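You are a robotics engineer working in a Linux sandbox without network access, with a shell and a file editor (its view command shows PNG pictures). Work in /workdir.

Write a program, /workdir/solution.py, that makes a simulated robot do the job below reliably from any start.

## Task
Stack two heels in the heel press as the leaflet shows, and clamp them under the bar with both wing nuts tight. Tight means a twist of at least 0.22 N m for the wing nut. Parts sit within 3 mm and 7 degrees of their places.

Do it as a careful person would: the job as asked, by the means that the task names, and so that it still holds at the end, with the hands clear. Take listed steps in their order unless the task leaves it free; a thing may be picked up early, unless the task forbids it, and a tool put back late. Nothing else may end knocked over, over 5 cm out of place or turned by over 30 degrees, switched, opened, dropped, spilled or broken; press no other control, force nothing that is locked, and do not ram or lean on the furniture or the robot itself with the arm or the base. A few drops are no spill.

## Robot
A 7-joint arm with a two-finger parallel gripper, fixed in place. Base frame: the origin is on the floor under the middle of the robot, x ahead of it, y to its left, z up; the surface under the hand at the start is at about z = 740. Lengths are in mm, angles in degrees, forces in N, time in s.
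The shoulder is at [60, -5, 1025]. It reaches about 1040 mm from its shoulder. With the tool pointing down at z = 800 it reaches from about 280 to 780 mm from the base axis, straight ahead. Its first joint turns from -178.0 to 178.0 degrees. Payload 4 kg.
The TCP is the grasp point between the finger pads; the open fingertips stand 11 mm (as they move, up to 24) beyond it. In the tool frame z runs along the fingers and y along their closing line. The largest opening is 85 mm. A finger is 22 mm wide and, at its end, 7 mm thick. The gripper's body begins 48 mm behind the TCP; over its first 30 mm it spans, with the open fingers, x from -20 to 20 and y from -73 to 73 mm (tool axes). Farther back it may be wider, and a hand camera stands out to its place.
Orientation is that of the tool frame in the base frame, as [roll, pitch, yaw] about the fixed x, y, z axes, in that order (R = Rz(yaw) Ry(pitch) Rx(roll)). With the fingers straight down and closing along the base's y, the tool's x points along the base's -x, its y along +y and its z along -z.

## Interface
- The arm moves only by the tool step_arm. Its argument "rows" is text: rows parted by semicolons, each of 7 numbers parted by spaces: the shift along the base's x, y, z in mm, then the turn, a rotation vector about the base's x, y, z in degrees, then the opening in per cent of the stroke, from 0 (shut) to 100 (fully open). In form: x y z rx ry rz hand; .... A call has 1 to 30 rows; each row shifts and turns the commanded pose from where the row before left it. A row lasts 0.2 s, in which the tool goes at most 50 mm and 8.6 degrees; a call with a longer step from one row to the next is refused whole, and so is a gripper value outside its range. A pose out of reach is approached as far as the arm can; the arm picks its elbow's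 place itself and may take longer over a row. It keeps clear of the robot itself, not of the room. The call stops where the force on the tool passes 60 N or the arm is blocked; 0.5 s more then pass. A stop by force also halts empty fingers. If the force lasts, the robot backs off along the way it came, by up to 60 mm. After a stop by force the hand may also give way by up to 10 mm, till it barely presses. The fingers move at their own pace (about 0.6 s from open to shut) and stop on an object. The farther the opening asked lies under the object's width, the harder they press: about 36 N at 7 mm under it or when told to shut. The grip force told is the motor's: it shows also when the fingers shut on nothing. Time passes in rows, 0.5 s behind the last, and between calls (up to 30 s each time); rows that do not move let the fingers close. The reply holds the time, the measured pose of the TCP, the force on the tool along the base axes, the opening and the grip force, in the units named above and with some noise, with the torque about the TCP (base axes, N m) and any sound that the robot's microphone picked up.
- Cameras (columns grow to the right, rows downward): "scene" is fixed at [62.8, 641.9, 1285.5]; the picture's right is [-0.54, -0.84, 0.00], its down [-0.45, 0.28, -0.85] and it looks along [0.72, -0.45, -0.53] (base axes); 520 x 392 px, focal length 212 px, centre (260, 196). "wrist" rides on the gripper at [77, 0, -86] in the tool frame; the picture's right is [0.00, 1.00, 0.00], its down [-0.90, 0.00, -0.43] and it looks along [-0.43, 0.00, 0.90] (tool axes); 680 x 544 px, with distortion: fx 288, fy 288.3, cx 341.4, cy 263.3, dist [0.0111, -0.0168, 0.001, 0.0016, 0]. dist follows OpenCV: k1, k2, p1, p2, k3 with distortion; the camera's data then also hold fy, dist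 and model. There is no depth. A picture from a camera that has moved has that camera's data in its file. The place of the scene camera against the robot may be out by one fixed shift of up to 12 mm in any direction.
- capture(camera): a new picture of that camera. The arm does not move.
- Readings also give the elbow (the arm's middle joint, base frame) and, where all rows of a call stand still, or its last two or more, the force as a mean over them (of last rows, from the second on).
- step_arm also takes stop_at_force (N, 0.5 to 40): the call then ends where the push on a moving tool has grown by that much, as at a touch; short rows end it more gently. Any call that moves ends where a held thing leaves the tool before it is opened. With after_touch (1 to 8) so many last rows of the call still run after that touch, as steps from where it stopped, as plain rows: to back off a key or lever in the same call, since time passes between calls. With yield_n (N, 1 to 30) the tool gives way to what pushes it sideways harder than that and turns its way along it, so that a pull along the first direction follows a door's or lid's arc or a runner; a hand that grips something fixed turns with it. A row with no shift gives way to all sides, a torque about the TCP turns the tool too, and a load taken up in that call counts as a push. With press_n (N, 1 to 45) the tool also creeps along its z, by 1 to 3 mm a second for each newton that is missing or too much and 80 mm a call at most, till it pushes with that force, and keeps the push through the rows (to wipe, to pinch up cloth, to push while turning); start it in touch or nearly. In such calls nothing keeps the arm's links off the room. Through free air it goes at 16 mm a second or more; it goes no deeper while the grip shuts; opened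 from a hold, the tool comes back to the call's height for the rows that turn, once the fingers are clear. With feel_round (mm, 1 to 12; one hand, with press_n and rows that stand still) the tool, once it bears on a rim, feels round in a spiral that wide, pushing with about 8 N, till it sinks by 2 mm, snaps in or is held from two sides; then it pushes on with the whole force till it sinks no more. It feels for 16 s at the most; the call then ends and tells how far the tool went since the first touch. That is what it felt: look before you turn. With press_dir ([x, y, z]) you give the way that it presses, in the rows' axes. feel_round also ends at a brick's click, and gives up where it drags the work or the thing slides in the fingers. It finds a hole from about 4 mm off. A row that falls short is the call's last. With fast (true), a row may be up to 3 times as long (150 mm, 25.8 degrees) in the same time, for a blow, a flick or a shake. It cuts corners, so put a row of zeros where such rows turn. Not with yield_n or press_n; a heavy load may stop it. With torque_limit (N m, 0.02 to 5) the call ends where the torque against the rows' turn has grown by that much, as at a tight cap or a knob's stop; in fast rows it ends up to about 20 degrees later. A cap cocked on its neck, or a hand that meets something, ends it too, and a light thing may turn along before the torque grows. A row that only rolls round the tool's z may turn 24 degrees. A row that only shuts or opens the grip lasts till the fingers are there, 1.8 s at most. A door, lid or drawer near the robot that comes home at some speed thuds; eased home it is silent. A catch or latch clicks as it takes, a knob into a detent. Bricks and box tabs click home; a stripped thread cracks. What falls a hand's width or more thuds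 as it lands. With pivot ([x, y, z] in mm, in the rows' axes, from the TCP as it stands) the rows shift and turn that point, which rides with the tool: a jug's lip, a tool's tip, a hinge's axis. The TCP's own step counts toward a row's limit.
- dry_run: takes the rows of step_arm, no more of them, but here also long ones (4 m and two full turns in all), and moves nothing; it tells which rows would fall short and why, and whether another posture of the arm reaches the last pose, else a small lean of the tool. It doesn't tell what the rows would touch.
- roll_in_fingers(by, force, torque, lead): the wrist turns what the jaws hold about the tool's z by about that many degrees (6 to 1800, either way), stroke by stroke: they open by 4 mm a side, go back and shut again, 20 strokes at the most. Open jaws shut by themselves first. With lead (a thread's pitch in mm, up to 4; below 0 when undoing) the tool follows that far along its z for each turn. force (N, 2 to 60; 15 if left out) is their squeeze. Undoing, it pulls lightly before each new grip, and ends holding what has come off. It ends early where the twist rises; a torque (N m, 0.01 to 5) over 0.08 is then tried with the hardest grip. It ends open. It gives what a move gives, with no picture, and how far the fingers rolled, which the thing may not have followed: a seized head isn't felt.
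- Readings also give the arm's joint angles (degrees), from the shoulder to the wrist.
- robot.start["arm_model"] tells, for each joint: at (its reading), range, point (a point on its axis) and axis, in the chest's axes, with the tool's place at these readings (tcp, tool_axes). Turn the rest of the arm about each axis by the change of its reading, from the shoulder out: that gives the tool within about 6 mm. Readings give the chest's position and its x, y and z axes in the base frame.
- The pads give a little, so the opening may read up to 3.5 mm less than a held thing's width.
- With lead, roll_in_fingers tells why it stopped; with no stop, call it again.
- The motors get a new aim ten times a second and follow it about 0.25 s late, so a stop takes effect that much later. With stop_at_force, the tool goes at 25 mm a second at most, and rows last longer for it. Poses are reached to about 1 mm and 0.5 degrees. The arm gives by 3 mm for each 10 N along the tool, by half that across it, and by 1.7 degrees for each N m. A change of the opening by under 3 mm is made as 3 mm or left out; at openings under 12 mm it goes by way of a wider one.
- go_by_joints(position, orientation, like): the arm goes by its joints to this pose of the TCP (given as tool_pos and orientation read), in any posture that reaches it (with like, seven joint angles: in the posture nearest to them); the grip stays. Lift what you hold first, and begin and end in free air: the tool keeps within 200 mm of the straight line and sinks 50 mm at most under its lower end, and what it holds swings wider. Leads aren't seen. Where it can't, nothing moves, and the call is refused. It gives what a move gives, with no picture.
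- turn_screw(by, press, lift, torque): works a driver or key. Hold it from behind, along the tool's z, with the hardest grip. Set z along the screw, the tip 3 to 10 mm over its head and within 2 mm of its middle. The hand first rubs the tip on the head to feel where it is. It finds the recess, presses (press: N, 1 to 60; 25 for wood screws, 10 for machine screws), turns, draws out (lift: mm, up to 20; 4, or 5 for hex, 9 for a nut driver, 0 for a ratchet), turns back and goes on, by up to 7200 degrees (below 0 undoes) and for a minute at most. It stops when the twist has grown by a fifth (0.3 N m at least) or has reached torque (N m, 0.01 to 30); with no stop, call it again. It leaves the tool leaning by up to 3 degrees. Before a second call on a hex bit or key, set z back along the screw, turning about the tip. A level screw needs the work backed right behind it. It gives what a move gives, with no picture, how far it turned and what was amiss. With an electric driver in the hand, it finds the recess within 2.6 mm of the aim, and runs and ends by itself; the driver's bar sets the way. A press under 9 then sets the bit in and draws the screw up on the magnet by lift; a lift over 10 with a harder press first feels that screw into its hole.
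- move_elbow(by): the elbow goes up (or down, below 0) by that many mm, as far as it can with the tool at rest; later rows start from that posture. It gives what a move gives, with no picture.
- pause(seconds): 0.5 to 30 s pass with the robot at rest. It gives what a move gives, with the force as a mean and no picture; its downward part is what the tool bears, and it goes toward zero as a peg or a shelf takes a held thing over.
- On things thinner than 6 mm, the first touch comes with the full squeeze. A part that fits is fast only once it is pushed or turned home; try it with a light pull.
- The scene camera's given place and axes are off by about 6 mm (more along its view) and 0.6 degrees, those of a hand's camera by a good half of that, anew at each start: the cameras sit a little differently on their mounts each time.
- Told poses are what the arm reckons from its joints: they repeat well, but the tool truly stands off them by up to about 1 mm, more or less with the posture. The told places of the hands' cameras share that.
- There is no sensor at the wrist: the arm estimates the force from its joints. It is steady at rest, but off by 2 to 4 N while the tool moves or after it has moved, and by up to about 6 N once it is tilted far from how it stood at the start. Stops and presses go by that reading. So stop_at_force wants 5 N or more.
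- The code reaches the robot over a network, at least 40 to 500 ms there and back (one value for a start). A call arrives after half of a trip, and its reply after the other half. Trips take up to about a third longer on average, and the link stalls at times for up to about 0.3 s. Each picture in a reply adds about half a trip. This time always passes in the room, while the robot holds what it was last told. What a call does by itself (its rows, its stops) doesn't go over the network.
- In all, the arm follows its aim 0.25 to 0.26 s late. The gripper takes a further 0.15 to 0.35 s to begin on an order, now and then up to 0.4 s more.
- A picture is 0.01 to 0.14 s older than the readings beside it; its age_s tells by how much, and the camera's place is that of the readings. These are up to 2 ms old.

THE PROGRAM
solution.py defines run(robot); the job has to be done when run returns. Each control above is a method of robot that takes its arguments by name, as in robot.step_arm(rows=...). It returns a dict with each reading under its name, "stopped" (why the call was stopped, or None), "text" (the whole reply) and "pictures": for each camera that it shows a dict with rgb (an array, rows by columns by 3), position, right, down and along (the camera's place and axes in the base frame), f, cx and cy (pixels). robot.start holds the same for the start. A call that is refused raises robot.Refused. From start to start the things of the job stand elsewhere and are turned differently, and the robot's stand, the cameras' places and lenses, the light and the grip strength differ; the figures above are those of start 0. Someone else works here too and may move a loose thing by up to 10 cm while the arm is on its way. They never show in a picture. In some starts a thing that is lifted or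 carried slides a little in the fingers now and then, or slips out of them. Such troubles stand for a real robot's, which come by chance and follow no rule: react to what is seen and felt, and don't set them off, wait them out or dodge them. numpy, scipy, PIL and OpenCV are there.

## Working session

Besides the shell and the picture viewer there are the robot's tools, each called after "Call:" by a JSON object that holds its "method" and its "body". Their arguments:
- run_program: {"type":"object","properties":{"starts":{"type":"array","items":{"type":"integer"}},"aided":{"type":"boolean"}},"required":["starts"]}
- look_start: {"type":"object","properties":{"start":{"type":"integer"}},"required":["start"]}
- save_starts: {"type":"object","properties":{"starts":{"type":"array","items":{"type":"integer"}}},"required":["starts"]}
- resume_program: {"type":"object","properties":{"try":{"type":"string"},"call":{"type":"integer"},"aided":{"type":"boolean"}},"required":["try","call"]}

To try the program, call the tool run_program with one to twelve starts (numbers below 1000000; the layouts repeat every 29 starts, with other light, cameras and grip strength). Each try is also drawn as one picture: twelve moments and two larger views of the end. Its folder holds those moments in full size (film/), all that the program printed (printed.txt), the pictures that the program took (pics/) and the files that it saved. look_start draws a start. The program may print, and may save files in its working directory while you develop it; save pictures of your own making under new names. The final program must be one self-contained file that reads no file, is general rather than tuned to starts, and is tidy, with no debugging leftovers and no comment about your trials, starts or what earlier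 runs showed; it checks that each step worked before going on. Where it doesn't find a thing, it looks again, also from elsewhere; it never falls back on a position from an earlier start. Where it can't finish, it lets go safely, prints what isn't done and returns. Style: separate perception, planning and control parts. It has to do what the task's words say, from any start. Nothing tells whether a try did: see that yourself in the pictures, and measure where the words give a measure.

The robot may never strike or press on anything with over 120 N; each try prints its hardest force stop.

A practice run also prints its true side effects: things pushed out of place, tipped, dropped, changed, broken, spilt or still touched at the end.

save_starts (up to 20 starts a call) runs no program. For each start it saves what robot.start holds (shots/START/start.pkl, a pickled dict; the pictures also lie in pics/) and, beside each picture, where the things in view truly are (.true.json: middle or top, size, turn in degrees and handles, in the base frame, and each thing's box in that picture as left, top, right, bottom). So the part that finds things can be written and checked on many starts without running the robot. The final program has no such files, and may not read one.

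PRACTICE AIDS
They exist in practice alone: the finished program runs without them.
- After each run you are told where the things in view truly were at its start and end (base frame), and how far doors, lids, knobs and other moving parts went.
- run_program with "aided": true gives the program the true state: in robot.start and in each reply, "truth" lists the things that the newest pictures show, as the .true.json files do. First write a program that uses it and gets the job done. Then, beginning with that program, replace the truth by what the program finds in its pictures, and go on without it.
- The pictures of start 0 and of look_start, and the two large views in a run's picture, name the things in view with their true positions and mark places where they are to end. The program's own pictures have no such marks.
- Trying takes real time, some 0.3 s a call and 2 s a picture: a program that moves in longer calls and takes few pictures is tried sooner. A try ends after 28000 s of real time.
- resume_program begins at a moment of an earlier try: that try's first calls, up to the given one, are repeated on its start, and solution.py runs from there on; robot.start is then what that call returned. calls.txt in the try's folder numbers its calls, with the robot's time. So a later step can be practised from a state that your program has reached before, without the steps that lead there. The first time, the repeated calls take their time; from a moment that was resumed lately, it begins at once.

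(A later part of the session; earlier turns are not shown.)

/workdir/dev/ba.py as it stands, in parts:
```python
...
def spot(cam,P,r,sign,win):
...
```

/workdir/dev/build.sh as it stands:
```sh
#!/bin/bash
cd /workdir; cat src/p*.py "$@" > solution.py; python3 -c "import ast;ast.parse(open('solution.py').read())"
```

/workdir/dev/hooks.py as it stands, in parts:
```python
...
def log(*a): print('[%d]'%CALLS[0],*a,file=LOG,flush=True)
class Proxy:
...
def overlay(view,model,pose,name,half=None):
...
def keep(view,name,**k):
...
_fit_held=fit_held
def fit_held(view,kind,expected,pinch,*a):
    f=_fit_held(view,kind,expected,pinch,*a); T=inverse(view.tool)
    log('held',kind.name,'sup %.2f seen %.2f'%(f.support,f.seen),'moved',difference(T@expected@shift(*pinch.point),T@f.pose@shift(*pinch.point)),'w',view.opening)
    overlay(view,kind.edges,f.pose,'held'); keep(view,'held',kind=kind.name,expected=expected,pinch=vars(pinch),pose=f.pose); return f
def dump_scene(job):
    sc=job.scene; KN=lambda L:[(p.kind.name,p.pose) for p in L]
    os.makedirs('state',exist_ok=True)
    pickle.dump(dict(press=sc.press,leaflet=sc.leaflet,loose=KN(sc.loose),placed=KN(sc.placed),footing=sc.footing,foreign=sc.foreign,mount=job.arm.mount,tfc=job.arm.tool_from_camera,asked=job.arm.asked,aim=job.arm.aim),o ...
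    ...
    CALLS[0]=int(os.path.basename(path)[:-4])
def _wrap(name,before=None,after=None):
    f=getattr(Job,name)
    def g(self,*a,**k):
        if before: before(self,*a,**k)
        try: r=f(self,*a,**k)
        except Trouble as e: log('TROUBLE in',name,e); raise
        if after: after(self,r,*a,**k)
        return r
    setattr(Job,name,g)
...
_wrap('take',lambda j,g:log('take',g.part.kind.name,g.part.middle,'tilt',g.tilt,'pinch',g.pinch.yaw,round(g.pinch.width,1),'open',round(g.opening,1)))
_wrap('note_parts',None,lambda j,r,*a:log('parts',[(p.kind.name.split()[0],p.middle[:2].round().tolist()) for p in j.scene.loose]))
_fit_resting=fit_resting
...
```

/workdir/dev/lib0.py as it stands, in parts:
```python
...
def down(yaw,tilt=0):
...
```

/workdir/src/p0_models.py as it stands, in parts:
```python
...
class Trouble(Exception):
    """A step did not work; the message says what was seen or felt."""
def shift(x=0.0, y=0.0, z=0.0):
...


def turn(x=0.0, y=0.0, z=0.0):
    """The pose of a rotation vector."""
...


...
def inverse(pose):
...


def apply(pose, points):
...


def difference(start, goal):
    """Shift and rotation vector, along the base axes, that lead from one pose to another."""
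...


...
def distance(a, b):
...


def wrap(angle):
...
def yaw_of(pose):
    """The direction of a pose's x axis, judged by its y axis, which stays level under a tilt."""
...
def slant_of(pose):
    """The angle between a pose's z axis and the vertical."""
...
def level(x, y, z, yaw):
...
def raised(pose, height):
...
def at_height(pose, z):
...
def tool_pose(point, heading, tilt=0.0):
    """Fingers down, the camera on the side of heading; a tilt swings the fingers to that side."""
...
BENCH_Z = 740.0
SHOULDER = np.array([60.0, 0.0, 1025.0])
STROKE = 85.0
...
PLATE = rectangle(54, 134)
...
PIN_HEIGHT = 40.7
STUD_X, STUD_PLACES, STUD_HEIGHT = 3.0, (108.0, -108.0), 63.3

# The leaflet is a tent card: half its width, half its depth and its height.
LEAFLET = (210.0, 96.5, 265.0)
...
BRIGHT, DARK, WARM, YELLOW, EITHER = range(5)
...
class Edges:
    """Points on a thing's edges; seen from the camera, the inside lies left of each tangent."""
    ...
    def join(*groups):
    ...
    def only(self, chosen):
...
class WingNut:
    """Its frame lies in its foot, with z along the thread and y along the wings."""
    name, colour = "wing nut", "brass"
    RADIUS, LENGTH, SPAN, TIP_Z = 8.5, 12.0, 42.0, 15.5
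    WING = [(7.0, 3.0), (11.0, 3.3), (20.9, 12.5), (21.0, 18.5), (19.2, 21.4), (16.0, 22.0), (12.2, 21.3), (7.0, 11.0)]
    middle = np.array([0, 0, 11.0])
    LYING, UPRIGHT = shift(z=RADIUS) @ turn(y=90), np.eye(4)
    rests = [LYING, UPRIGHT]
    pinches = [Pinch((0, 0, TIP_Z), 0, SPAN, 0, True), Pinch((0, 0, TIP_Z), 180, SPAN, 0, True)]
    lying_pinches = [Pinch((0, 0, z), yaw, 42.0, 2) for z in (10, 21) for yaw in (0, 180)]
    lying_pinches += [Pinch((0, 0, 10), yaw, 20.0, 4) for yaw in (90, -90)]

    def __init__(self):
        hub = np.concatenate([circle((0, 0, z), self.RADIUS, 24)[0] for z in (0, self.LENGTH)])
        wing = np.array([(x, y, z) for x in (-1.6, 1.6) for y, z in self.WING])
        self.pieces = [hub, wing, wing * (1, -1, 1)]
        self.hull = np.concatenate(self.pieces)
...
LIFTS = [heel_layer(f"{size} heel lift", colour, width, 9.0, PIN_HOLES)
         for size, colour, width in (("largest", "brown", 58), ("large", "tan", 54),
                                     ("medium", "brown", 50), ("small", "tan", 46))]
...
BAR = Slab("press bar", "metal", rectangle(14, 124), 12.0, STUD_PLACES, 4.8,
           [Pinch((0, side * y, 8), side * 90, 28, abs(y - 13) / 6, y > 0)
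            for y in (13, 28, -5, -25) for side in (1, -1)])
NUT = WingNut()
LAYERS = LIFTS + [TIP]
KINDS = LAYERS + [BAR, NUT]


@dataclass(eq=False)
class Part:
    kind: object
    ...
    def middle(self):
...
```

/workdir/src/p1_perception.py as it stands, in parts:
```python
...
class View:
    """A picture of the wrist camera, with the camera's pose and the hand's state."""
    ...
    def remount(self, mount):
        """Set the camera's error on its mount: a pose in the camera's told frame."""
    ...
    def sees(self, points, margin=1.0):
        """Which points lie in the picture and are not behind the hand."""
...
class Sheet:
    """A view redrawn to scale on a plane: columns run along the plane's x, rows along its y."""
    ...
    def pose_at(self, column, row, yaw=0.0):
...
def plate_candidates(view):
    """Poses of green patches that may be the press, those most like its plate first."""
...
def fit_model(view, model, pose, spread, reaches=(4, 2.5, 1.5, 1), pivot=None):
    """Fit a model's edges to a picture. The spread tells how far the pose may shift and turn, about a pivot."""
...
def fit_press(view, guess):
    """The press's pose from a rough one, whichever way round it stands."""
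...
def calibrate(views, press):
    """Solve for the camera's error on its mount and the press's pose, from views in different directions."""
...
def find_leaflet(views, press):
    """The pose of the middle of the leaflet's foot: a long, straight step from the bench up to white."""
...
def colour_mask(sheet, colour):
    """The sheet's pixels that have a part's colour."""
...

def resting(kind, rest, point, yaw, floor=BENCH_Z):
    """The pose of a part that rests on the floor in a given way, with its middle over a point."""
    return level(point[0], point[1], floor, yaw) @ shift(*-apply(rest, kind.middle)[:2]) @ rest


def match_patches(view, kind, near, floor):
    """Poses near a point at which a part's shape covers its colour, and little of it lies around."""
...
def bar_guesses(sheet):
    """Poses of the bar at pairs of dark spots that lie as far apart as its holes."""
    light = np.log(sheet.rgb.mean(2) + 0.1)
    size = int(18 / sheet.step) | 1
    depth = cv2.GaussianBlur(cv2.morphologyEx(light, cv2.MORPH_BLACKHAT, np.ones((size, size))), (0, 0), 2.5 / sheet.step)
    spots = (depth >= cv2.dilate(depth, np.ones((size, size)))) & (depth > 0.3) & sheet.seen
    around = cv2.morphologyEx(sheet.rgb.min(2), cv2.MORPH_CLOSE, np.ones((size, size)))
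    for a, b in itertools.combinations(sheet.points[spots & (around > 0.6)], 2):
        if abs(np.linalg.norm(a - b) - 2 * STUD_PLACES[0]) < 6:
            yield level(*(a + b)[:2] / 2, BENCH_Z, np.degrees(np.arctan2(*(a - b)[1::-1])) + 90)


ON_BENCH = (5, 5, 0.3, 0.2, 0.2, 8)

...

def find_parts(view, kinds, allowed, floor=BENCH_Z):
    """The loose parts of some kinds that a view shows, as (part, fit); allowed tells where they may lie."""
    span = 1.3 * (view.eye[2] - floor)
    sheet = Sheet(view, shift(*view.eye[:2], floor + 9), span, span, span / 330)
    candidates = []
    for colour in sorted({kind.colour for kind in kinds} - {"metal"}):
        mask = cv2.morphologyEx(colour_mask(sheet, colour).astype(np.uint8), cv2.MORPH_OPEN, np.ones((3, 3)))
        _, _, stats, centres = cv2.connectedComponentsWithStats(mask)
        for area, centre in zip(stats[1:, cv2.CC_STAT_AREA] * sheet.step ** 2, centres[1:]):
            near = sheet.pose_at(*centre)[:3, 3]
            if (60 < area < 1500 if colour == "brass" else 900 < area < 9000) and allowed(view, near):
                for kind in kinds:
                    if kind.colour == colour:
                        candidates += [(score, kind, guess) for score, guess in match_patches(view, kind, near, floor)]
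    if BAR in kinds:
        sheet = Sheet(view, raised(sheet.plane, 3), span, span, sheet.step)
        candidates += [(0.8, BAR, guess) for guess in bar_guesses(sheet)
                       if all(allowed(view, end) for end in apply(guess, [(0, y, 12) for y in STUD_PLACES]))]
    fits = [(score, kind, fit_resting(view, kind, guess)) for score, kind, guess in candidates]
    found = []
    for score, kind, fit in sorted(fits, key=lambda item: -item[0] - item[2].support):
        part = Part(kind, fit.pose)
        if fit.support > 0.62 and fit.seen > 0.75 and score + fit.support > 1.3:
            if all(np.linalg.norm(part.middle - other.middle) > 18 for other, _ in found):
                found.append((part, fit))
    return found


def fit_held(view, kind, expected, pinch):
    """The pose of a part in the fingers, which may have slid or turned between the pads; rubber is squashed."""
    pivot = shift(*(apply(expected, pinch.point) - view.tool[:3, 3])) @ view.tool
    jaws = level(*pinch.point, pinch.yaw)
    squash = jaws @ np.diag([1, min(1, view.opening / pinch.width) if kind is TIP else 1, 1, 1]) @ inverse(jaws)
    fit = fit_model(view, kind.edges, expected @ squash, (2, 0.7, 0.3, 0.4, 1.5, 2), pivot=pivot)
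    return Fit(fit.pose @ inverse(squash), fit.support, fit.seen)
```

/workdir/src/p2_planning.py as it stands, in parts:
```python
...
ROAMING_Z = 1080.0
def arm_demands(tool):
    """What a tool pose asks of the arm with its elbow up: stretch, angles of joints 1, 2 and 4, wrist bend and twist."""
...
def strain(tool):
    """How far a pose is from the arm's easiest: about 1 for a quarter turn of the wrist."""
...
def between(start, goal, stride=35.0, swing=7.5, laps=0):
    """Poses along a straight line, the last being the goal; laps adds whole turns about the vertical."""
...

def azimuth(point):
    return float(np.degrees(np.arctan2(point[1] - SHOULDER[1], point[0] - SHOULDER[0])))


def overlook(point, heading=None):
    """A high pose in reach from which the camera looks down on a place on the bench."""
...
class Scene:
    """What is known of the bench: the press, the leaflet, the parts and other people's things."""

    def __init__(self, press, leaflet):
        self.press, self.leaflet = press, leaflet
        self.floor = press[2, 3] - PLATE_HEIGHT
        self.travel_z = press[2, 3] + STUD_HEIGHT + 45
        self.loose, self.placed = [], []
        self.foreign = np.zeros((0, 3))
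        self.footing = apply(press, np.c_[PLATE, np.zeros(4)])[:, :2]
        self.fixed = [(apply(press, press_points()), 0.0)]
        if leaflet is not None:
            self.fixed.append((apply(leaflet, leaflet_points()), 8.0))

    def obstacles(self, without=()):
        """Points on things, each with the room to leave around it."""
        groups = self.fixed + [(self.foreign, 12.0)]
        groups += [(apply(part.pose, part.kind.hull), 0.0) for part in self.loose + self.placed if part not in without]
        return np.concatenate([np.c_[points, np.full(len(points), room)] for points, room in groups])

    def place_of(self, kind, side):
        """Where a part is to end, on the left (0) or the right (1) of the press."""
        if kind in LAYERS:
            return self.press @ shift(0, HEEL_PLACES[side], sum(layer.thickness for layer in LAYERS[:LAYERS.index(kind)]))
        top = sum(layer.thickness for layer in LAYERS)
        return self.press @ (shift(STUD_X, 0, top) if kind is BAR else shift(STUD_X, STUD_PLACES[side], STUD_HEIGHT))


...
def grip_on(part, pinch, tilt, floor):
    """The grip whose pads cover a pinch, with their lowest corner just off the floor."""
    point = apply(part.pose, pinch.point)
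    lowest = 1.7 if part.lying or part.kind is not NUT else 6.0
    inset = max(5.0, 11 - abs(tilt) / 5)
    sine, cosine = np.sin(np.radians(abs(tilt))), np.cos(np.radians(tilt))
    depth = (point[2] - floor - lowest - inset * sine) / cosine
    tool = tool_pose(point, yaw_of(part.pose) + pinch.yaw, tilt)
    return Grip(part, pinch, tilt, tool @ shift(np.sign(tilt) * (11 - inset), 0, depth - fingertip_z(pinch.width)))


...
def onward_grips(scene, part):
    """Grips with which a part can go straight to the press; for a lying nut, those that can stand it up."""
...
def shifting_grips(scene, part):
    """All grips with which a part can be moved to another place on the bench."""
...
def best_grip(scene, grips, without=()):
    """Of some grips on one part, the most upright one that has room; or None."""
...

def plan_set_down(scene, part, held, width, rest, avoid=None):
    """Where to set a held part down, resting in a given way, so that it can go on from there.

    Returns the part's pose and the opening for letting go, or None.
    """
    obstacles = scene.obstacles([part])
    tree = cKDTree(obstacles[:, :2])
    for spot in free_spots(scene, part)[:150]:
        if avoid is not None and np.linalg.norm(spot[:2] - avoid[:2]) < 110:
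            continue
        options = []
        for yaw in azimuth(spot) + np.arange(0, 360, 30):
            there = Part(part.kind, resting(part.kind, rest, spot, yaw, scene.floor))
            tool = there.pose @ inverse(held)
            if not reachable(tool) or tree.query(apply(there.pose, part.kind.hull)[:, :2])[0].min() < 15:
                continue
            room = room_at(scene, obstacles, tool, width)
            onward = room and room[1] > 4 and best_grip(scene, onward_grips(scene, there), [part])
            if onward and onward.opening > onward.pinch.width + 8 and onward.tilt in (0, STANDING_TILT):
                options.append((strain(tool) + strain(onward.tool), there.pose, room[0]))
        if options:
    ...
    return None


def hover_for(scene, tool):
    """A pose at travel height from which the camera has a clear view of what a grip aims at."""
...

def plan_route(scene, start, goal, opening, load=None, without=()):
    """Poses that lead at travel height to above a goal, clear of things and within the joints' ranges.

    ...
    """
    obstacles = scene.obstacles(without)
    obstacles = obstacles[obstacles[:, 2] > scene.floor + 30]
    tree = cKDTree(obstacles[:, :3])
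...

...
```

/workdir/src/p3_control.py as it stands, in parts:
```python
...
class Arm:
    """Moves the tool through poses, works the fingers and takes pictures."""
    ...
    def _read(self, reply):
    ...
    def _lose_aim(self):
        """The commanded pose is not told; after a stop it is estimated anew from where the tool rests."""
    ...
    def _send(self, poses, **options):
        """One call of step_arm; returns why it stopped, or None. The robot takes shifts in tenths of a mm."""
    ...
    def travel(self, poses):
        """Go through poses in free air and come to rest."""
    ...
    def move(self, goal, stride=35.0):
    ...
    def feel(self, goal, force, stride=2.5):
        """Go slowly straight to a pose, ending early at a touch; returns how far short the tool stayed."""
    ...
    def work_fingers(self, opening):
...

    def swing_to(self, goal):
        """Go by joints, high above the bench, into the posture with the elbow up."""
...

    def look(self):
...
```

View /tmp/m.png

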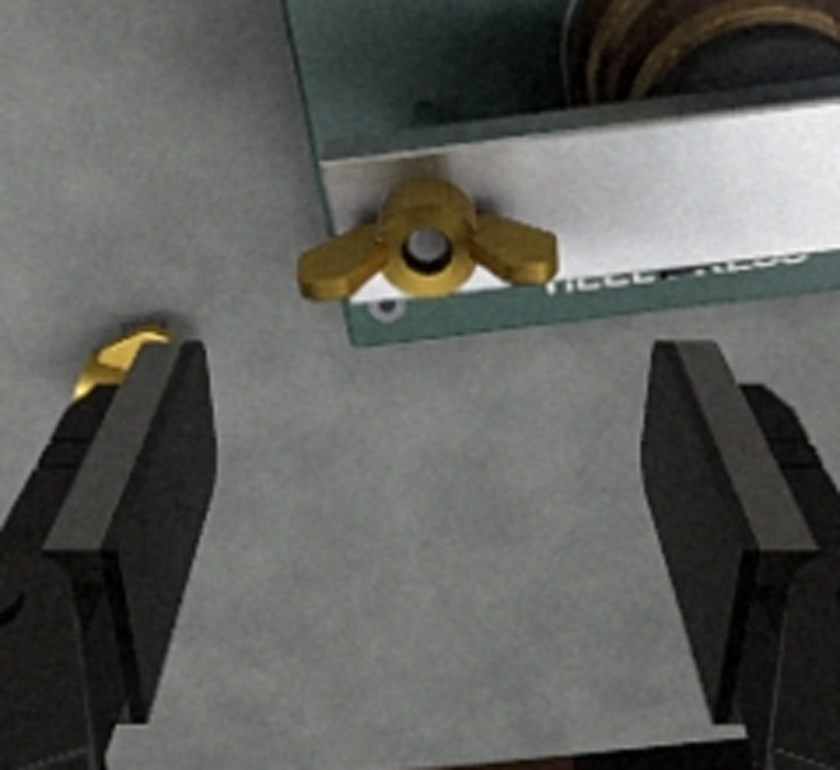

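View /workdir/runs/020_start0/film.png

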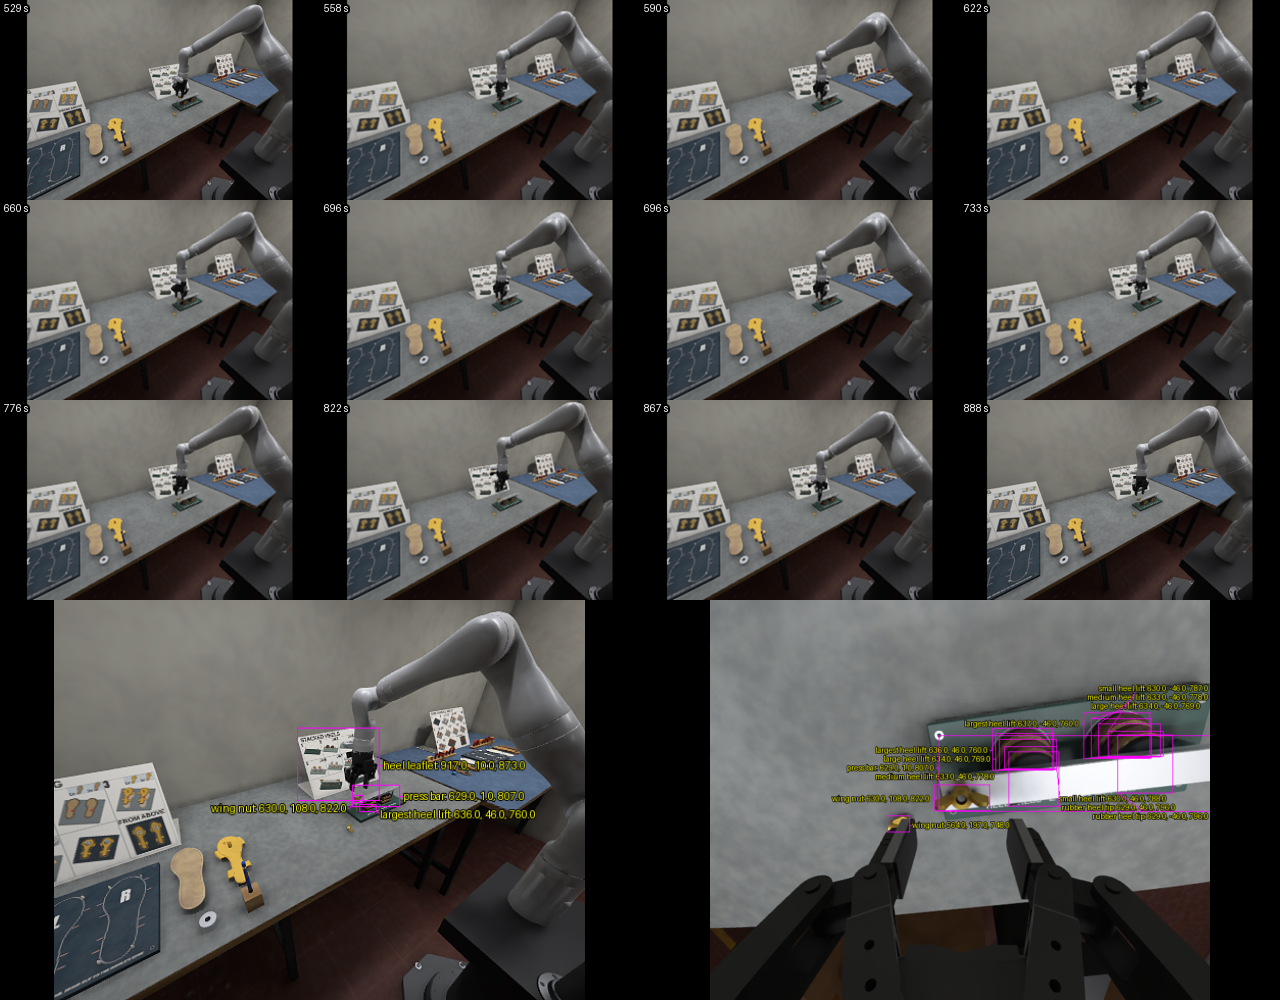

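```bash
cd /workdir
python3 - <<'E'
p='src/p0_models.py'; s=open(p).read()
s=s.replace("    rests = [LYING, UPRIGHT]\n","    rests = [LYING, LYING @ turn(z=19), LYING @ turn(z=-19), UPRIGHT]\n")
s=s.replace("STUD_X, STUD_PLACES, STUD_HEIGHT = 3.0, (108.0, -108.0), 63.3\n","STUD_X, STUD_PLACES, STUD_HEIGHT = 3.0, (108.0, -108.0), 63.3\nLEAD = 1.25\n")
s=s.replace('''KINDS = LAYERS + [BAR, NUT]
''','''KINDS = LAYERS + [BAR, NUT]

# The leaflet's steps: each part, and whether it goes on the left (0) or the right (1) of the press.
STEPS = [(kind, side) for kind in KINDS for side in ((0,) if kind is BAR else (0, 1))]
''')
s=s.replace('''def azimuth''','''def azimuth''')
open(p,'w').write(s)

p='src/p1_perception.py'; s=open(p).read()
a=s.index("ON_BENCH = "); b=s.index("def find_parts(")
s=s[:a]+'''def fit_resting(view, part):
    """The pose of a part that rests about where it is thought to; a lying nut may have rolled."""
    kind, pivot = part.kind, level(*part.middle, yaw_of(part.pose))
    spread = (5, 5, 0.3, 8, 1, 10) if part.lying else (5, 5, 0.3, 0.1, 0.1, 10)
    best = None
    for yaw in (0,) if kind is BAR else (0, 18, -18):
        fit = fit_model(view, kind.edges, pivot @ turn(z=yaw) @ inverse(pivot) @ part.pose, spread, pivot=pivot)
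        if best is None or fit.support > best.support:
            best = fit
        if not 0.35 < best.support < 0.85:
            break
    return best


def fit_stacked(view, part):
    """The pose of a part in the press, where lighter or darker things may lie beneath it."""
    def outline(eye):
        edges = part.kind.edges(eye).only(slice(len(part.kind.rim)))
        darker = part.kind.colour in ("brown", "black") and part.kind is not LIFTS[0]
        return Edges(edges.points, edges.tangents, np.full_like(edges.channels, DARK), edges.weights) if darker else edges

    return fit_model(view, outline, part.pose, (2, 2, 0.3, 0.1, 0.1, 3), (3, 2, 1.5, 1))


'''+s[b:]
a=s.index("def find_parts("); b=s.index("def fit_held(")
s=s[:a]+'''def find_parts(view, kinds, allowed, floor):
    """The loose parts of some kinds that a view shows, the best first; allowed tells where to look for them."""
    span = 1.3 * (view.eye[2] - floor)
    sheet = Sheet(view, shift(*view.eye[:2], floor + 9), span, span, span / 330)
    candidates = []
    for colour in sorted({kind.colour for kind in kinds} - {"metal"}):
        mask = cv2.morphologyEx(colour_mask(sheet, colour).astype(np.uint8), cv2.MORPH_OPEN, np.ones((3, 3)))
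        _, _, stats, centres = cv2.connectedComponentsWithStats(mask)
        for area, centre in zip(stats[1:, cv2.CC_STAT_AREA] * sheet.step ** 2, centres[1:]):
            near = sheet.pose_at(*centre)[:3, 3]
            if (60 < area < 1500 if colour == "brass" else 900 < area < 9000) and allowed(near):
                candidates += [(score, Part(kind, guess)) for kind in kinds if kind.colour == colour
                               for score, guess in match_patches(view, kind, near, floor)]
    if BAR in kinds:
        sheet = Sheet(view, raised(sheet.plane, 3), span, span, sheet.step)
        candidates += [(0.8, Part(BAR, guess)) for guess in bar_guesses(sheet)
                       if all(allowed(end) for end in apply(guess, [(0, y, 12) for y in STUD_PLACES]))]
    fits = [(score, part.kind, fit_resting(view, part)) for score, part in candidates if allowed(part.middle)]
    found = []
    for score, kind, fit in sorted(fits, key=lambda item: -item[0] - item[2].support):
        part = Part(kind, fit.pose)
        if fit.support > 0.68 and fit.seen > 0.75 and score + fit.support > 1.3:
            if all(np.linalg.norm(part.middle - other.middle) > 18 for other in found):
                found.append(part)
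    return found


'''+s[b:]
s=s.replace('''    fit = fit_model(view, kind.edges, expected @ squash, (2, 0.7, 0.3, 0.4, 1.5, 2), pivot=pivot)
''','''    spread = (2, 1, 0.5, 0.2, 0.3, 2) if kind is NUT else (2, 1, 0.5, 0.4, 1.5, 2)
    fit = fit_model(view, kind.edges, expected @ squash, spread, pivot=pivot)
''')
s=s.replace("yield level(*(a + b)[:2] / 2, BENCH_Z,","yield level(*(a + b)[:2] / 2, a[2] - BAR.thickness,")
s=s.replace("def resting(kind, rest, point, yaw, floor=BENCH_Z):","def resting(kind, rest, point, yaw, floor):")
open(p,'w').write(s)

p='src/p2_planning.py'; s=open(p).read()
a=s.index("    def obstacles(self"); b=s.index("    def place_of(")
s=s[:a]+'''    def add(self, part):
        self.loose.append(part)
        self.footing = np.r_[self.footing, [part.middle[:2]]]

    def missing(self):
        """The kinds of which not all parts are accounted for."""
        known = [part.kind for part in self.loose + self.placed]
        return [kind for kind in KINDS if known.count(kind) < sum(step[0] is kind for step in STEPS)]

    def open_to_view(self, eye, point):
        """Whether a point is on the job's stretch of the bench, and neither the leaflet nor the press is in the way."""
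        x, y, _ = apply(inverse(self.press), point)
        ray = point + np.linspace(0, 1, 80)[:, None] * (eye - point)
        hidden = (np.abs(apply(inverse(self.press), ray)) < (*PLATE[1], 30)).all(1)
        if self.leaflet is not None:
            depth, across, z = apply(inverse(self.leaflet), ray).T
            hidden |= (abs(across) < LEAFLET[0]) & (z < LEAFLET[2] * (1 - abs(depth / LEAFLET[1] - 1)))
        return abs(y) < 570 and abs(x) < 380 and not hidden.any()

    def fences(self):
        """Other people's things may stand to the left and right of the job's; the hand keeps out of there."""
        across = apply(inverse(self.press), np.c_[self.footing, np.zeros(len(self.footing))])[:, 1]
        grid = np.meshgrid(np.arange(-300, 301, 15), (min(across.min(), -400) - 100, max(across.max(), 400) + 100),
                           np.arange(0, 181, 15))
        return apply(self.press, np.stack(grid, -1).reshape(-1, 3))

    def obstacles(self, without=()):
        """Points on things, each with the room to leave around it."""
        groups = self.fixed + [(self.fences(), 8.0)]
        groups += [(apply(part.pose, part.kind.hull), 0.0) for part in self.loose + self.placed if part not in without]
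        return np.concatenate([np.c_[points, np.full(len(points), room)] for points, room in groups])

'''+s[b:]
s=s.replace("        self.foreign = np.zeros((0, 3))\n","")
s=s.replace('"""What is known of the bench: the press, the leaflet, the parts and other people\'s things."""','"""What is known of the bench: the press, the leaflet, the parts, and points that the bench is known to bear."""')
s=s.replace("    lowest = 1.7 if part.lying or part.kind is not NUT else 6.0\n","    lowest = 0.7 if part.lying else 6.0 if part.kind is NUT else 1.7\n")
s=s.replace("def plan_set_down(scene, part, held, width, rest, avoid=None):","def plan_set_down(scene, part, held, width, rest, avoid=()):")
s=s.replace("if avoid is not None and np.linalg.norm(spot[:2] - avoid[:2]) < 110:","if any(np.linalg.norm(spot[:2] - point[:2]) < 110 for point in avoid):")
s+='''

def about_stud(pose, stud, angle):
    """A pose after it has followed a nut down its stud's thread by an angle."""
    return shift(*stud[:2, 3], -LEAD * angle / 360) @ turn(z=-angle) @ shift(*-stud[:2, 3]) @ pose


def wound_up(tool, stud):
    """Of the two ways to hold a wing nut, the one that leaves the wrist more travel for screwing down."""
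    other = shift(*stud[:2, 3]) @ turn(z=180) @ shift(*-stud[:2, 3]) @ tool
    return max((tool, other), key=lambda pose: wrap(arm_demands(pose)[5] + 45))
'''
open(p,'w').write(s)

p='src/p3_control.py'; s=open(p).read()
s=s.replace('''    def swing_to(self, goal):''','''    def twist(self, poses, torque):
        """Turn through poses until the torque has grown by an amount; returns whether it did."""
        return any(self._send(poses[first:first + 30], torque_limit=torque) for first in range(0, len(poses), 30))

    def lean(self, by):
        """Shift the commanded pose up or down while the tool is held fast, so that it pulls or pushes."""
        self._send([raised(self.aim, by)] * 3)

    def raise_elbow(self):
        self._read(self.robot.move_elbow(by=400))
        self._lose_aim()

    @property
    def holds_something(self):
        return self.opening > self.asked + 3.5

    @property
    def wrist_flipped(self):
        return self.joints[5] < 0 and slant_of(self.pose) > 160

    def swing_to(self, goal):''')
open(p,'w').write(s)
E
cat > src/p4_job.py <<'E'


# ======================================================================================
# The job
# ======================================================================================

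# Places to look down on, about the press.
OVERVIEW = ((0, 330), (0, -330), (110, 0))
SEARCH = ((-130, -120), (-130, 120), (120, 250), (-120, 450), (120, -250), (-120, -450), (-60, 0))

# Tool poses for calibrating the camera: x, y and z about the press, heading and tilt.
CALIBRATION = ((-60, 0, 200, 0, 0), (-60, 0, 110, 0, 0), (-70, 0, 130, 0, 25),
               (-25, 30, 150, -80, 0), (-25, -30, 150, 80, 0), (-30, 0, 130, 135, 0))


@dataclass
class Load:
    """A part in the fingers: where it is pinched, and its pose in the tool frame."""
    part: Part
    pinch: Pinch
    held: np.ndarray

    def tool_for(self, pose):
        return pose @ inverse(self.held)


class Job:
    """Finds the things, brings each part to its place and checks it there."""

    def __init__(self, robot):
        self.robot, self.arm = robot, Arm(robot)
        self.scene = self.load = None
        self.nuts = []

    # ---- Looking around ----

    def find_press(self):
        """Look where the first picture shows something like the press, then all along the bench."""
        arm = self.arm
        first = View(self.robot.start["pictures"]["wrist"], arm.pose, arm.opening, arm.mount)
        places = [pose[:3, 3] for pose in plate_candidates(first)[:2]]
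        places += [apply(level(*SHOULDER[:2], 0, angle), (560, 0, 0)) for angle in (0, 35, -35, 70, -70)]
        arm.move(at_height(arm.aim, max(arm.aim[2, 3], ROAMING_Z + 30)))
        for place in places:
            arm.swing_to(overlook(place))
            view = arm.look()
            for guess in plate_candidates(view)[:3]:
                fit = fit_press(view, guess)
                if fit.support > 0.55 and fit.seen > 0.7:
                    return fit.pose, view
        raise Trouble("the heel press was not found")

    def get_bearings(self):
        """Find the press, the leaflet and the parts, and calibrate the camera on the press."""
        arm = self.arm
        press, view = self.find_press()
        views, close = [view], []
        for x, y in OVERVIEW:
            arm.move(overlook(apply(press, (x, y, 0)), yaw_of(press)), 45)
            views.append(arm.look())
        for x, y, z, heading, tilt in CALIBRATION:
            arm.move(tool_pose(apply(press, (x, y, z)), yaw_of(press) + heading, tilt), 45)
            close.append(arm.look())
        arm.mount, press = calibrate(close, press)
        for view in views + close:
            view.remount(arm.mount)
        self.scene = Scene(press, find_leaflet(views, press))
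        for view in views + close:
            self.note_parts(view)
        self.search(())

    def note_parts(self, view):
        """Add the missing parts that a view shows."""
        scene = self.scene

        def allowed(point):
            return scene.open_to_view(view.eye, point) and all(
                np.linalg.norm(point - part.middle) > 18 for part in scene.loose)

        colours = {kind.colour for kind in scene.missing()}
        for part in find_parts(view, [kind for kind in KINDS if kind.colour in colours], allowed, scene.floor):
            if part.kind in scene.missing():
                scene.add(part)

    def check_parts(self, view):
        """Forget the loose parts that a view should show but does not."""
        for part in list(self.scene.loose):
            steep = np.linalg.norm(part.middle[:2] - view.eye[:2]) < view.eye[2] - part.middle[2]
            if steep and view.sees(apply(part.pose, part.kind.hull)).all():
                fit = fit_resting(view, part)
                part.pose = fit.pose
                if fit.support < 0.55:
                    self.scene.loose.remove(part)

    def search(self, points):
        """Look down on some points, then on one place after another until all parts are accounted for."""
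        scene = self.scene
        places = [apply(scene.press, (x, y, 0)) for x, y in OVERVIEW + SEARCH]
        for index, place in enumerate([*points, *places]):
            if index >= len(points) and not scene.missing():
                return
            self.go_over(overlook(place))
            view = self.arm.look()
            self.check_parts(view)
            self.note_parts(view)

    # ---- Handling parts ----

    def go_over(self, goal):
        """Travel to above a tool pose."""
        arm, load = self.arm, self.load
        carried = None if load is None else apply(load.held, load.part.kind.hull)
        route = plan_route(self.scene, arm.aim, goal, arm.opening, carried)
        if route is None:
            raise Trouble("no clear way was found for the hand")
        arm.travel(route)

    def rise(self):
        arm = self.arm
        if arm.aim[2, 3] < self.scene.travel_z - 5:
            first = between(arm.aim, raised(arm.aim, 5), 2.5)
            arm.travel(first + between(first[-1], at_height(arm.aim, self.scene.travel_z), 20))

    def take(self, grip):
        """Look closely at a part, grip it and lift it."""
        arm, scene, part = self.arm, self.scene, grip.part
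        arm.work_fingers(grip.opening)
        self.go_over(hover_for(scene, grip.tool))
        fit = fit_resting(arm.look(), part)
        if fit.support < 0.65:
            scene.loose.remove(part)
            raise Trouble(f"the {part.kind.name} is not where it was seen")
        part.pose = fit.pose
        tool = grip_on(part, grip.pinch, grip.tilt, scene.floor).tool
        self.go_over(tool)
        arm.move(raised(tool, 20))
        if arm.feel(tool, 8) > 2.5:
            raise Trouble(f"the fingers met something beside the {part.kind.name}")
        arm.work_fingers(grip.pinch.width - 9)
        if not -5 < arm.opening - grip.pinch.width < 3:
            raise Trouble(f"the fingers did not shut on the {part.kind.name} as they should")
        held = inverse(arm.pose) @ part.pose
        self.load = Load(part, grip.pinch, shift(y=-apply(held, grip.pinch.point)[1]) @ held)
        scene.loose.remove(part)
        self.rise()

    def see_load(self):
        load, view = self.load, self.arm.look()
        fit = fit_held(view, load.part.kind, view.tool @ load.held, load.pinch)
        if fit.support < 0.55:
            raise Trouble(f"the {load.part.kind.name} was not made out in the fingers")
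        load.held = inverse(view.tool) @ fit.pose

    def let_go(self, opening):
        """Open the fingers and draw them up; returns the part that they held."""
        part, arm = self.load.part, self.arm
        part.pose, self.load = arm.pose @ self.load.held, None
        arm.work_fingers(opening)
        self.rise()
        return part

    def set_down(self, rest):
        """Set the held part down at a free spot of the bench, resting in a given way."""
        arm, scene, load = self.arm, self.scene, self.load
        taken = []
        for _ in range(3):
            plan = plan_set_down(scene, load.part, load.held, load.pinch.width, rest, taken)
            if plan is None:
                break
            pose, opening = plan
            tool = load.tool_for(pose)
            self.go_over(tool)
            arm.move(raised(tool, 22))
            if arm.feel(raised(tool, -6), 6, 1.5) - 6 < 6:
                scene.add(self.let_go(opening))
                return
            taken.append(pose[:3, 3])
            self.rise()
        raise Trouble(f"no free spot was found for the {load.part.kind.name}")

    def seat(self, place):
        """Lower the held part over the pins or studs into its place, and check it there."""
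        arm, scene, load = self.arm, self.scene, self.load
        kind = load.part.kind
        if kind is BAR:
            place = min((place, place @ turn(z=180)), key=lambda pose: strain(load.tool_for(pose)))
        entry = scene.press[2, 3] + (STUD_HEIGHT if kind is BAR else PIN_HEIGHT) - place[2, 3]
        for _ in range(3):
            self.go_over(load.tool_for(place))
            self.see_load()
            tool = load.tool_for(place)
            arm.move(raised(tool, entry + 5))
            if arm.feel(raised(tool, -6), 10, 2.0) - 6 < 2.3:
                break
            self.rise()
        else:
            raise Trouble(f"the {kind.name} did not go down into its place")
        part = self.let_go(load.pinch.width + 10)
        part.pose = place
        scene.placed.append(part)
        fit = fit_stacked(arm.look(), part)

    # ---- The wing nuts ----

    def start_nut(self, stud):
        """Set the held nut on a stud, give it half a turn and try it with a light pull."""
        arm, load = self.arm, self.load
        place = min((stud @ turn(z=yaw) for yaw in range(0, 360, 5)),
                    key=lambda pose: abs(arm_demands(load.tool_for(pose))[5] - 90))
        for _ in range(3):
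            self.go_over(load.tool_for(place))
            self.see_load()
            tool = load.tool_for(place)
            arm.move(raised(tool, 5))
            arm.feel(raised(tool, -8), 6, 0.7)
            arm.lean(-3.5)
            arm.twist([about_stud(arm.aim, stud, angle) for angle in np.linspace(7.5, 180, 24)], 0.45)
            height = arm.pose[2, 3]
            arm.lean(6.5)
            if arm.pose[2, 3] - height < 1.0:
                arm.lean(height - arm.aim[2, 3])
                self.nuts.append(Screwing(load.part, stud, arm.pose.copy()))
                load.part.pose, self.load = arm.pose @ load.held, None
                self.scene.placed.append(load.part)
                arm.work_fingers(NUT.SPAN + 12)
                return
            self.rise()
        raise Trouble("the wing nut did not catch on its stud")

    def turn_nut(self, nut, angle, torque, pace=6.0):
        """Screw a nut down by up to an angle, or till the torque grows by an amount; returns whether it did."""
        arm = self.arm
        tool = wound_up(nut.tool, nut.stud)
        lead_in = about_stud(tool, nut.stud, -5)
        if distance(arm.aim, tool) > 10:
            self.rise()
            self.go_over(lead_in)
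            arm.move(raised(lead_in, 20))
            if arm.feel(lead_in, 8) > 2.5:
                raise Trouble("the fingers met something beside a wing nut")
            arm.move(tool)
        else:
            twist = arm_demands(lead_in)[5] - arm_demands(arm.aim)[5]
            arm.travel(between(arm.aim, lead_in, laps=round((twist - wrap(twist)) / 360)) + [tool])
        arm.work_fingers(NUT.SPAN - 9)
        if not -5 < arm.opening - NUT.SPAN < 3:
            raise Trouble("the fingers did not shut on a wing nut as they should")
        start = arm.pose.copy()
        resisted = arm.twist([about_stud(tool, nut.stud, each) for each in np.linspace(pace, angle, int(angle / pace))], torque)
        turned = (yaw_of(start) - yaw_of(arm.pose) + 90) % 360 - 90
        nut.tool, nut.turned = about_stud(tool, nut.stud, turned), nut.turned + turned
        arm.work_fingers(NUT.SPAN + 12)
        return resisted

    # ---- The steps ----

    def advance(self, kind, side):
        """Bring a part of a kind one move nearer to its place; returns whether it is there."""
        scene = self.scene
        parts = [part for part in scene.loose if part.kind is kind]
        if not parts:
            raise Trouble(f"no {kind.name} was found")
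        for part in sorted(parts, key=lambda part: part.lying):
            grip = best_grip(scene, onward_grips(scene, part))
            if grip is not None:
                self.take(grip)
                if part.lying:
                    self.see_load()
                    self.set_down(NUT.UPRIGHT)
                    return False
                (self.start_nut if kind is NUT else self.seat)(scene.place_of(kind, side))
                return True
        grip = grip_to_make_room(scene, parts)
        if grip is None:
            raise Trouble(f"the fingers have no room at the {kind.name}")
        rest = level_rest(grip.part, scene.floor)
        self.take(grip)
        self.set_down(rest)
        return False

    def recover(self):
        """Get clear, put down what is still held, and look again where the trouble was."""
        arm, scene = self.arm, self.scene
        place = arm.pose[:3, 3].copy()
        if self.load is not None and not arm.holds_something:
            self.load = None
        if self.load is None:
            arm.work_fingers(min(STROKE, max(arm.asked, arm.opening + 8)))
        self.rise()
        if self.load is not None:
            self.set_down(level_rest(self.load.part, scene.floor))
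        self.search([place])

    def bring(self, kind, side):
        troubles = 0
        while troubles < 6:
            try:
                if self.advance(kind, side):
                    return
                troubles += 0.5
            except Trouble as trouble:
                print(f"Trying again: {trouble}.")
                troubles += 1
                self.recover()
        raise Trouble(f"the {kind.name} could not be put in its place")

    def tighten(self):
        for nut in reversed(self.nuts):
            for _ in range(6):
                self.turn_nut(nut, 180, 0.45)

    def do(self):
        self.get_bearings()
        for kind, side in STEPS:
            self.bring(kind, side)
        self.tighten()


@dataclass
class Screwing:
    """A nut on its stud: the tool's pose for holding it, and how far it has been screwed down."""
    part: Part
    stud: np.ndarray
    tool: np.ndarray
    turned: float = 0.0


def run(robot):
    Job(robot).do()
E
cat >> src/p2_planning.py <<'E'


def level_rest(part, floor):
    """The way in which a part rested when it was last on the bench."""
    return inverse(level(*part.pose[:2, 3], floor, yaw_of(part.pose))) @ part.pose if part.lying else np.eye(4)


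def grip_to_make_room(scene, parts):
    """A grip for moving one of some parts to a handier place, or else a neighbour that is in their way."""
    for part in parts:
        grip = best_grip(scene, shifting_grips(scene, part))
        if grip is not None:
            return grip
    for part, other in sorted(itertools.product(parts, scene.loose), key=lambda pair: distance(pair[0].pose, pair[1].pose)):
        if other is not part and distance(part.pose, other.pose) < 170:
            grip = best_grip(scene, shifting_grips(scene, other))
            if grip is not None:
                return grip
    return None
E
python3 - <<'E'
p='/workdir/src/p2_planning.py'; s=open(p).read()
s=s.replace("def plan_route(scene, start, goal, opening, load=None, without=()):","def plan_route(scene, start, goal, opening, load=None):").replace("    obstacles = scene.obstacles(without)\n    obstacles = obstacles[obstacles[:, 2]","    obstacles = scene.obstacles()\n    obstacles = obstacles[obstacles[:, 2]")
open(p,'w').write(s)
p='/workdir/dev/hooks.py'; s=open(p).read()
a=s.index("def dump_scene(job):"); b=s.index("def _wrap(")
s=s[:a]+'''class _P(pickle.Pickler):
    def persistent_id(s,o): return o.name if any(o is k for k in KINDS) else None
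    def reducer_override(s,o):
        if type(o).__name__ in ('Scene','Part','Load','Pinch','Screwing') : return (dict,(),None,None,iter([('__c',type(o).__name__)]+list(vars(o).items())))
        return NotImplemented
class _U(pickle.Unpickler):
    def persistent_load(s,n): return {k.name:k for k in KINDS}[n]
def _revive(o,memo):
    if isinstance(o,dict) and '__c' in o:
        if id(o) not in memo:
            c=globals()[o['__c']]; r=memo[id(o)]=c.__new__(c); r.__dict__.update({k:_revive(v,memo) for k,v in o.items() if k!='__c'})
        return memo[id(o)]
    if isinstance(o,dict): return {k:_revive(v,memo) for k,v in o.items()}
    if isinstance(o,list): return [_revive(v,memo) for v in o]
    return o
def dump_scene(job):
    os.makedirs('state',exist_ok=True)
    _P(open('state/%d.pkl'%CALLS[0],'wb')).dump(dict(job={k:v for k,v in vars(job).items() if k not in('robot','arm')},arm={k:v for k,v in vars(job.arm).items() if k not in('robot','reply')}))
def load_scene(job,path):
    d=_revive(_U(open(path,'rb')).load(),{}); job.__dict__.update(d['job']); job.arm.__dict__.update(d['arm'])
    CALLS[0]=int(os.path.basename(path)[:-4])
'''+s[b:]
a=s.index("_wrap('note_parts'")
s=s[:a]+'''_wrap('search',lambda j,p:log('search',np.round(p),'missing',[k.name for k in j.scene.missing()]),lambda j,r,*a:log('parts',' '.join('%s%s'%(p.kind.name.split()[0],p.middle[:2].round().astype(int).tolist()) for p in j.scene.loose)))
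_wrap('recover',lambda j:(log('RECOVER',j.arm.opening,j.arm.asked,j.load is not None),dump_scene(j)))
_wrap('set_down',lambda j,r:dump_scene(j),lambda j,r,*a:log('set down',j.scene.loose[-1].middle))
_wrap('seat'); _wrap('start_nut',lambda j,r:dump_scene(j)); _wrap('tighten',lambda j:(log('=== tighten'),dump_scene(j)),lambda j,r:dump_scene(j))
_wrap('turn_nut',None,lambda j,r,n,*a,**k:log('turn',j.nuts.index(n) if 0 else [m is n for m in j.nuts].index(True),a,'turned %.0f'%n.turned,'z %.2f'%n.tool[2,3],r))
_fit_resting=fit_resting
def fit_resting(view,part):
    f=_fit_resting(view,part); kind=part.kind; who=traceback.extract_stack(limit=2)[0].name
    if who=='take' or (who=='check_parts' and f.support<0.7):
        log('rest',who,kind.name,'sup %.2f seen %.2f'%(f.support,f.seen),'moved',difference(part.pose@shift(*kind.middle),f.pose@shift(*kind.middle)))
        overlay(view,kind.edges,f.pose,'rest'); keep(view,'rest',kind=kind.name,expected=part.pose,pose=f.pose)
    return f
_fit_stacked=fit_stacked
def fit_stacked(view,part):
    f=_fit_stacked(view,part); kind=part.kind
    log('stacked',kind.name,'sup %.2f seen %.2f'%(f.support,f.seen),'moved',difference(part.pose,f.pose))
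    overlay(view,kind.edges,f.pose,'stack'); keep(view,'stack',kind=kind.name,expected=part.pose,pose=f.pose); return f
_note=Job.note_parts
def note_parts(self,view):
    n=len(self.scene.loose); t=time.time(); _note(self,view); VIEWS.append(view.saved); pickle.dump(VIEWS,open('views.pkl','wb'))
Job.note_parts=note_parts; VIEWS=[]
_run=run
def resumed(robot,path):
    robot=Proxy(robot); st=dict(robot.start); st['pictures']=pickle.load(open('/workdir/shots/0/start.pkl','rb'))['pictures']; robot.start=st
    job=Job(robot); load_scene(job,path); return job
def run(robot):
    try: _run(Proxy(robot))
    except Exception: log(traceback.format_exc()); print(traceback.format_exc()[-500:])
'''
open(p,'w').write(s)
E
dev/build.sh dev/hooks.py; python3 dev/t_plan.py | cut -c1-250
```

```text
1 2s largest:s25/14 D0/14 | largest:D0/14 | large:D0/14 | large:D0/14 | medium:s15/14 D0/14 | medium:D0/14 | small:D0/14 | small:D10/14 | rubber:D0/14 | rubber:D0/14 | press:D0/14 | wing:s0/5 s60/14 D0/14 | wing:s0/14 s60/14 D0/14
2 3s largest:D0/14 | largest:D0/14 | large:s15/14 D0/14 | large:D0/14 | medium:D0/14 | medium:D0/14 | small:D0/14 | small:D0/14 | rubber:D0/14 | rubber:D0/14 | press:D0/5 | wing:s25/14 s60/14 D0/14 | wing:s15/14 s60/14 D0/14
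3 1s largest:D10/14 | largest:D0/14 | large:D0/14 | large:D0/14 | medium:D0/14 | medium:D0/14 | small:D0/14 | small:D0/14 | rubber:D0/14 | rubber:D0/14 | press:D0/9 | wing:s60/14 D0/14 | wing:s0/14 s60/14 D0/14
5 1s largest:D0/14 | largest:D0/14 | large:D0/9 | large:D10/14 | medium:D0/14 | medium:s15/14 D0/14 | small:D0/14 | small:s35/14 D0/14 | rubber:D0/14 | rubber:D0/14 | press:D0/14 | wing:s60/14 D0/14 | wing:s25/14 s60/14 D0/14
6 1s largest:D0/14 | largest:D0/14 | large:D10/14 | large:s25/14 D0/14 | medium:D0/14 | medium:D0/14 | small:D0/14 | small:D0/14 | rubber:D10/14 | rubber:s15/14 D0/14 | press:D0/14 | wing:s0/14 s60/14 D0/14 | wing:s0/14 s60/14 D0/14
8 1s largest:D0/14 | largest:D0/14 | large:D0/14 | large:D0/14 | medium:D0/14 | medium:D0/14 | small:D0/14 | small:s0/14 D0/14 | rubber:D0/14 | rubber:D0/14 | press:D0/14 | wing:s0/14 s60/14 D0/14 | wing:s0/14 s60/14 D0/14
10 1s largest:D10/14 | largest:D10/14 | large:s35/14 D0/14 | large:D0/14 | medium:D0/14 | medium:D0/14 | small:D0/14 | small:D0/9 | rubber:D0/14 | rubber:D0/14 | press:D0/14 | wing:s0/14 s60/14 D0/14 | wing:s0/14 s60/14 D0/14
13 1s largest:D0/14 | largest:s15/14 D0/14 | large:D0/14 | large:D0/14 | medium:D10/14 | medium:s45/14 D0/14 | small:D0/14 | small:D0/14 | rubber:D0/14 | rubber:D0/14 | press:D0/14 | wing:s60/14 D0/14 | wing:s60/14 D0/14
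```

Call:
{"method": "run_program", "body": {"starts": [0,1]}}

```text
start 0: the program ran to its end; ended at 786 s after 336 calls; force stops 0; side effects: none; picture: runs/021_start0/film.png
truly, at the start (base frame, mm): largest heel lift middle [755.0, 289.0, 744.0], turned -75.0 degrees; large heel lift middle [475.0, -363.0, 744.0], turned 86.0 degrees; medium heel lift middle [691.0, 431.0, 744.0], turned 84.0 degrees; small heel lift middle [613.0, -195.0, 744.0], turned 178.0 degrees; rubber heel tip middle [509.0, 300.0, 744.0], turned 147.0 degrees; largest heel lift middle [680.0, -324.0, 744.0], turned -94.0 degrees; large heel lift middle [729.0, 49.0, 744.0], turned -38.0 degrees; medium heel lift middle [429.0, 87.0, 744.0], turned 110.0 degrees; small heel lift middle [730.0, 194.0, 744.0], turned -107.0 degrees; rubber heel tip middle [438.0, -269.0, 744.0], turned -138.0 degrees; press bar middle [519.0, -21.0, 746.0], turned -91.0 degrees; wing nut middle [564.0, 197.0, 748.0], turned -27.0 degrees; wing nut middle [512.0, -236.0, 748.0], turned 14.0 degrees
truly, at the end (base frame, mm): largest heel lift middle [637.0, -46.0, 760.0], turned -90.0 degrees; large heel lift middle [635.0, 46.0, 769.0], turned -90.0 degrees; medium heel lift middle [632.0, -46.0, 778.0], turned -90.0 degrees; small heel lift middle [631.0, -46.0, 787.0], turned -90.0 degrees; rubber heel tip middle [630.0, 46.0, 796.0], turned -89.0 degrees; largest heel lift middle [637.0, 46.0, 760.0], turned -90.0 degrees; large heel lift middle [635.0, -46.0, 769.0], turned -90.0 degrees; medium heel lift middle [632.0, 46.0, 778.0], turned -90.0 degrees; small heel lift middle [631.0, 46.0, 787.0], turned -90.0 degrees; rubber heel tip middle [629.0, -46.0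, 796.0], turned -90.0 degrees; press bar middle [630.0, -1.0, 805.0], turned 90.0 degrees; wing nut middle [630.0, 108.0, 824.0], turned -170.0 degrees; heel leaflet middle [917.0, -10.0, 873.0], turned -90.0 degrees

start 1: the program ran to its end; ended at 989 s after 404 calls; force stops 0; side effects: none; picture: runs/021_start1/film.png
truly, at the start (base frame, mm): largest heel lift middle [394.0, 771.0, 744.0], turned -16.0 degrees; large heel lift middle [649.0, 20.0, 744.0], turned 80.0 degrees; medium heel lift middle [449.0, 674.0, 744.0], turned -27.0 degrees; small heel lift middle [733.0, 55.0, 744.0], turned -38.0 degrees; rubber heel tip middle [191.0, 548.0, 744.0], turned 26.0 degrees; largest heel lift middle [730.0, 205.0, 744.0], turned -42.0 degrees; large heel lift middle [348.0, 271.0, 744.0], turned 171.0 degrees; medium heel lift middle [495.0, 123.0, 744.0], turned 55.0 degrees; small heel lift middle [304.0, 509.0, 744.0], turned 94.0 degrees; rubber heel tip middle [668.0, 152.0, 744.0], turned 58.0 degrees; press bar middle [459.0, 268.0, 746.0], turned 134.0 degrees; wing nut middle [475.0, 553.0, 748.0], turned -52.0 degrees; wing nut middle [364.0, 410.0, 748.0], turned 164.0 degrees
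truly, at the end (base frame, mm): largest heel lift middle [553.0, 347.0, 760.0], turned -45.0 degrees; large heel lift middle [487.0, 411.0, 769.0], turned -45.0 degrees; medium heel lift middle [551.0, 344.0, 778.0], turned -45.0 degrees; small heel lift middle [549.0, 343.0, 787.0], turned -45.0 degrees; rubber heel tip middle [548.0, 342.0, 796.0], turned -45.0 degrees; largest heel lift middle [488.0, 413.0, 760.0], turned -45.0 degrees; large heel lift middle [552.0, 346.0, 769.0], turned -45.0 degrees; medium heel lift middle [485.0, 409.0, 778.0], turned -45.0 degrees; small heel lift middle [484.0, 408.0, 787.0], turned -45.0 degrees; rubber heel tip middle [483.0, 407.0, 796.0], turned -45.0 degrees; press bar middle [516.0, 376.0, 806.0], turned 135.0 degrees; wing nut middle [440.0, 451.0, 824.0], turned 49.0 degrees; heel leaflet middle [732.0, 550.0, 873.0], turned -54.0 degrees
Trying again: the wing nut is not where it was seen.
Trying again: the wing nut is not where it was seen.
Trying again: the wing nut is not where it was seen.
Trying again: the wing nut is not where it was seen.
Trying again: the wing nut is not where it was seen.
Trying again: the wing nut is not where it was seen.
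```

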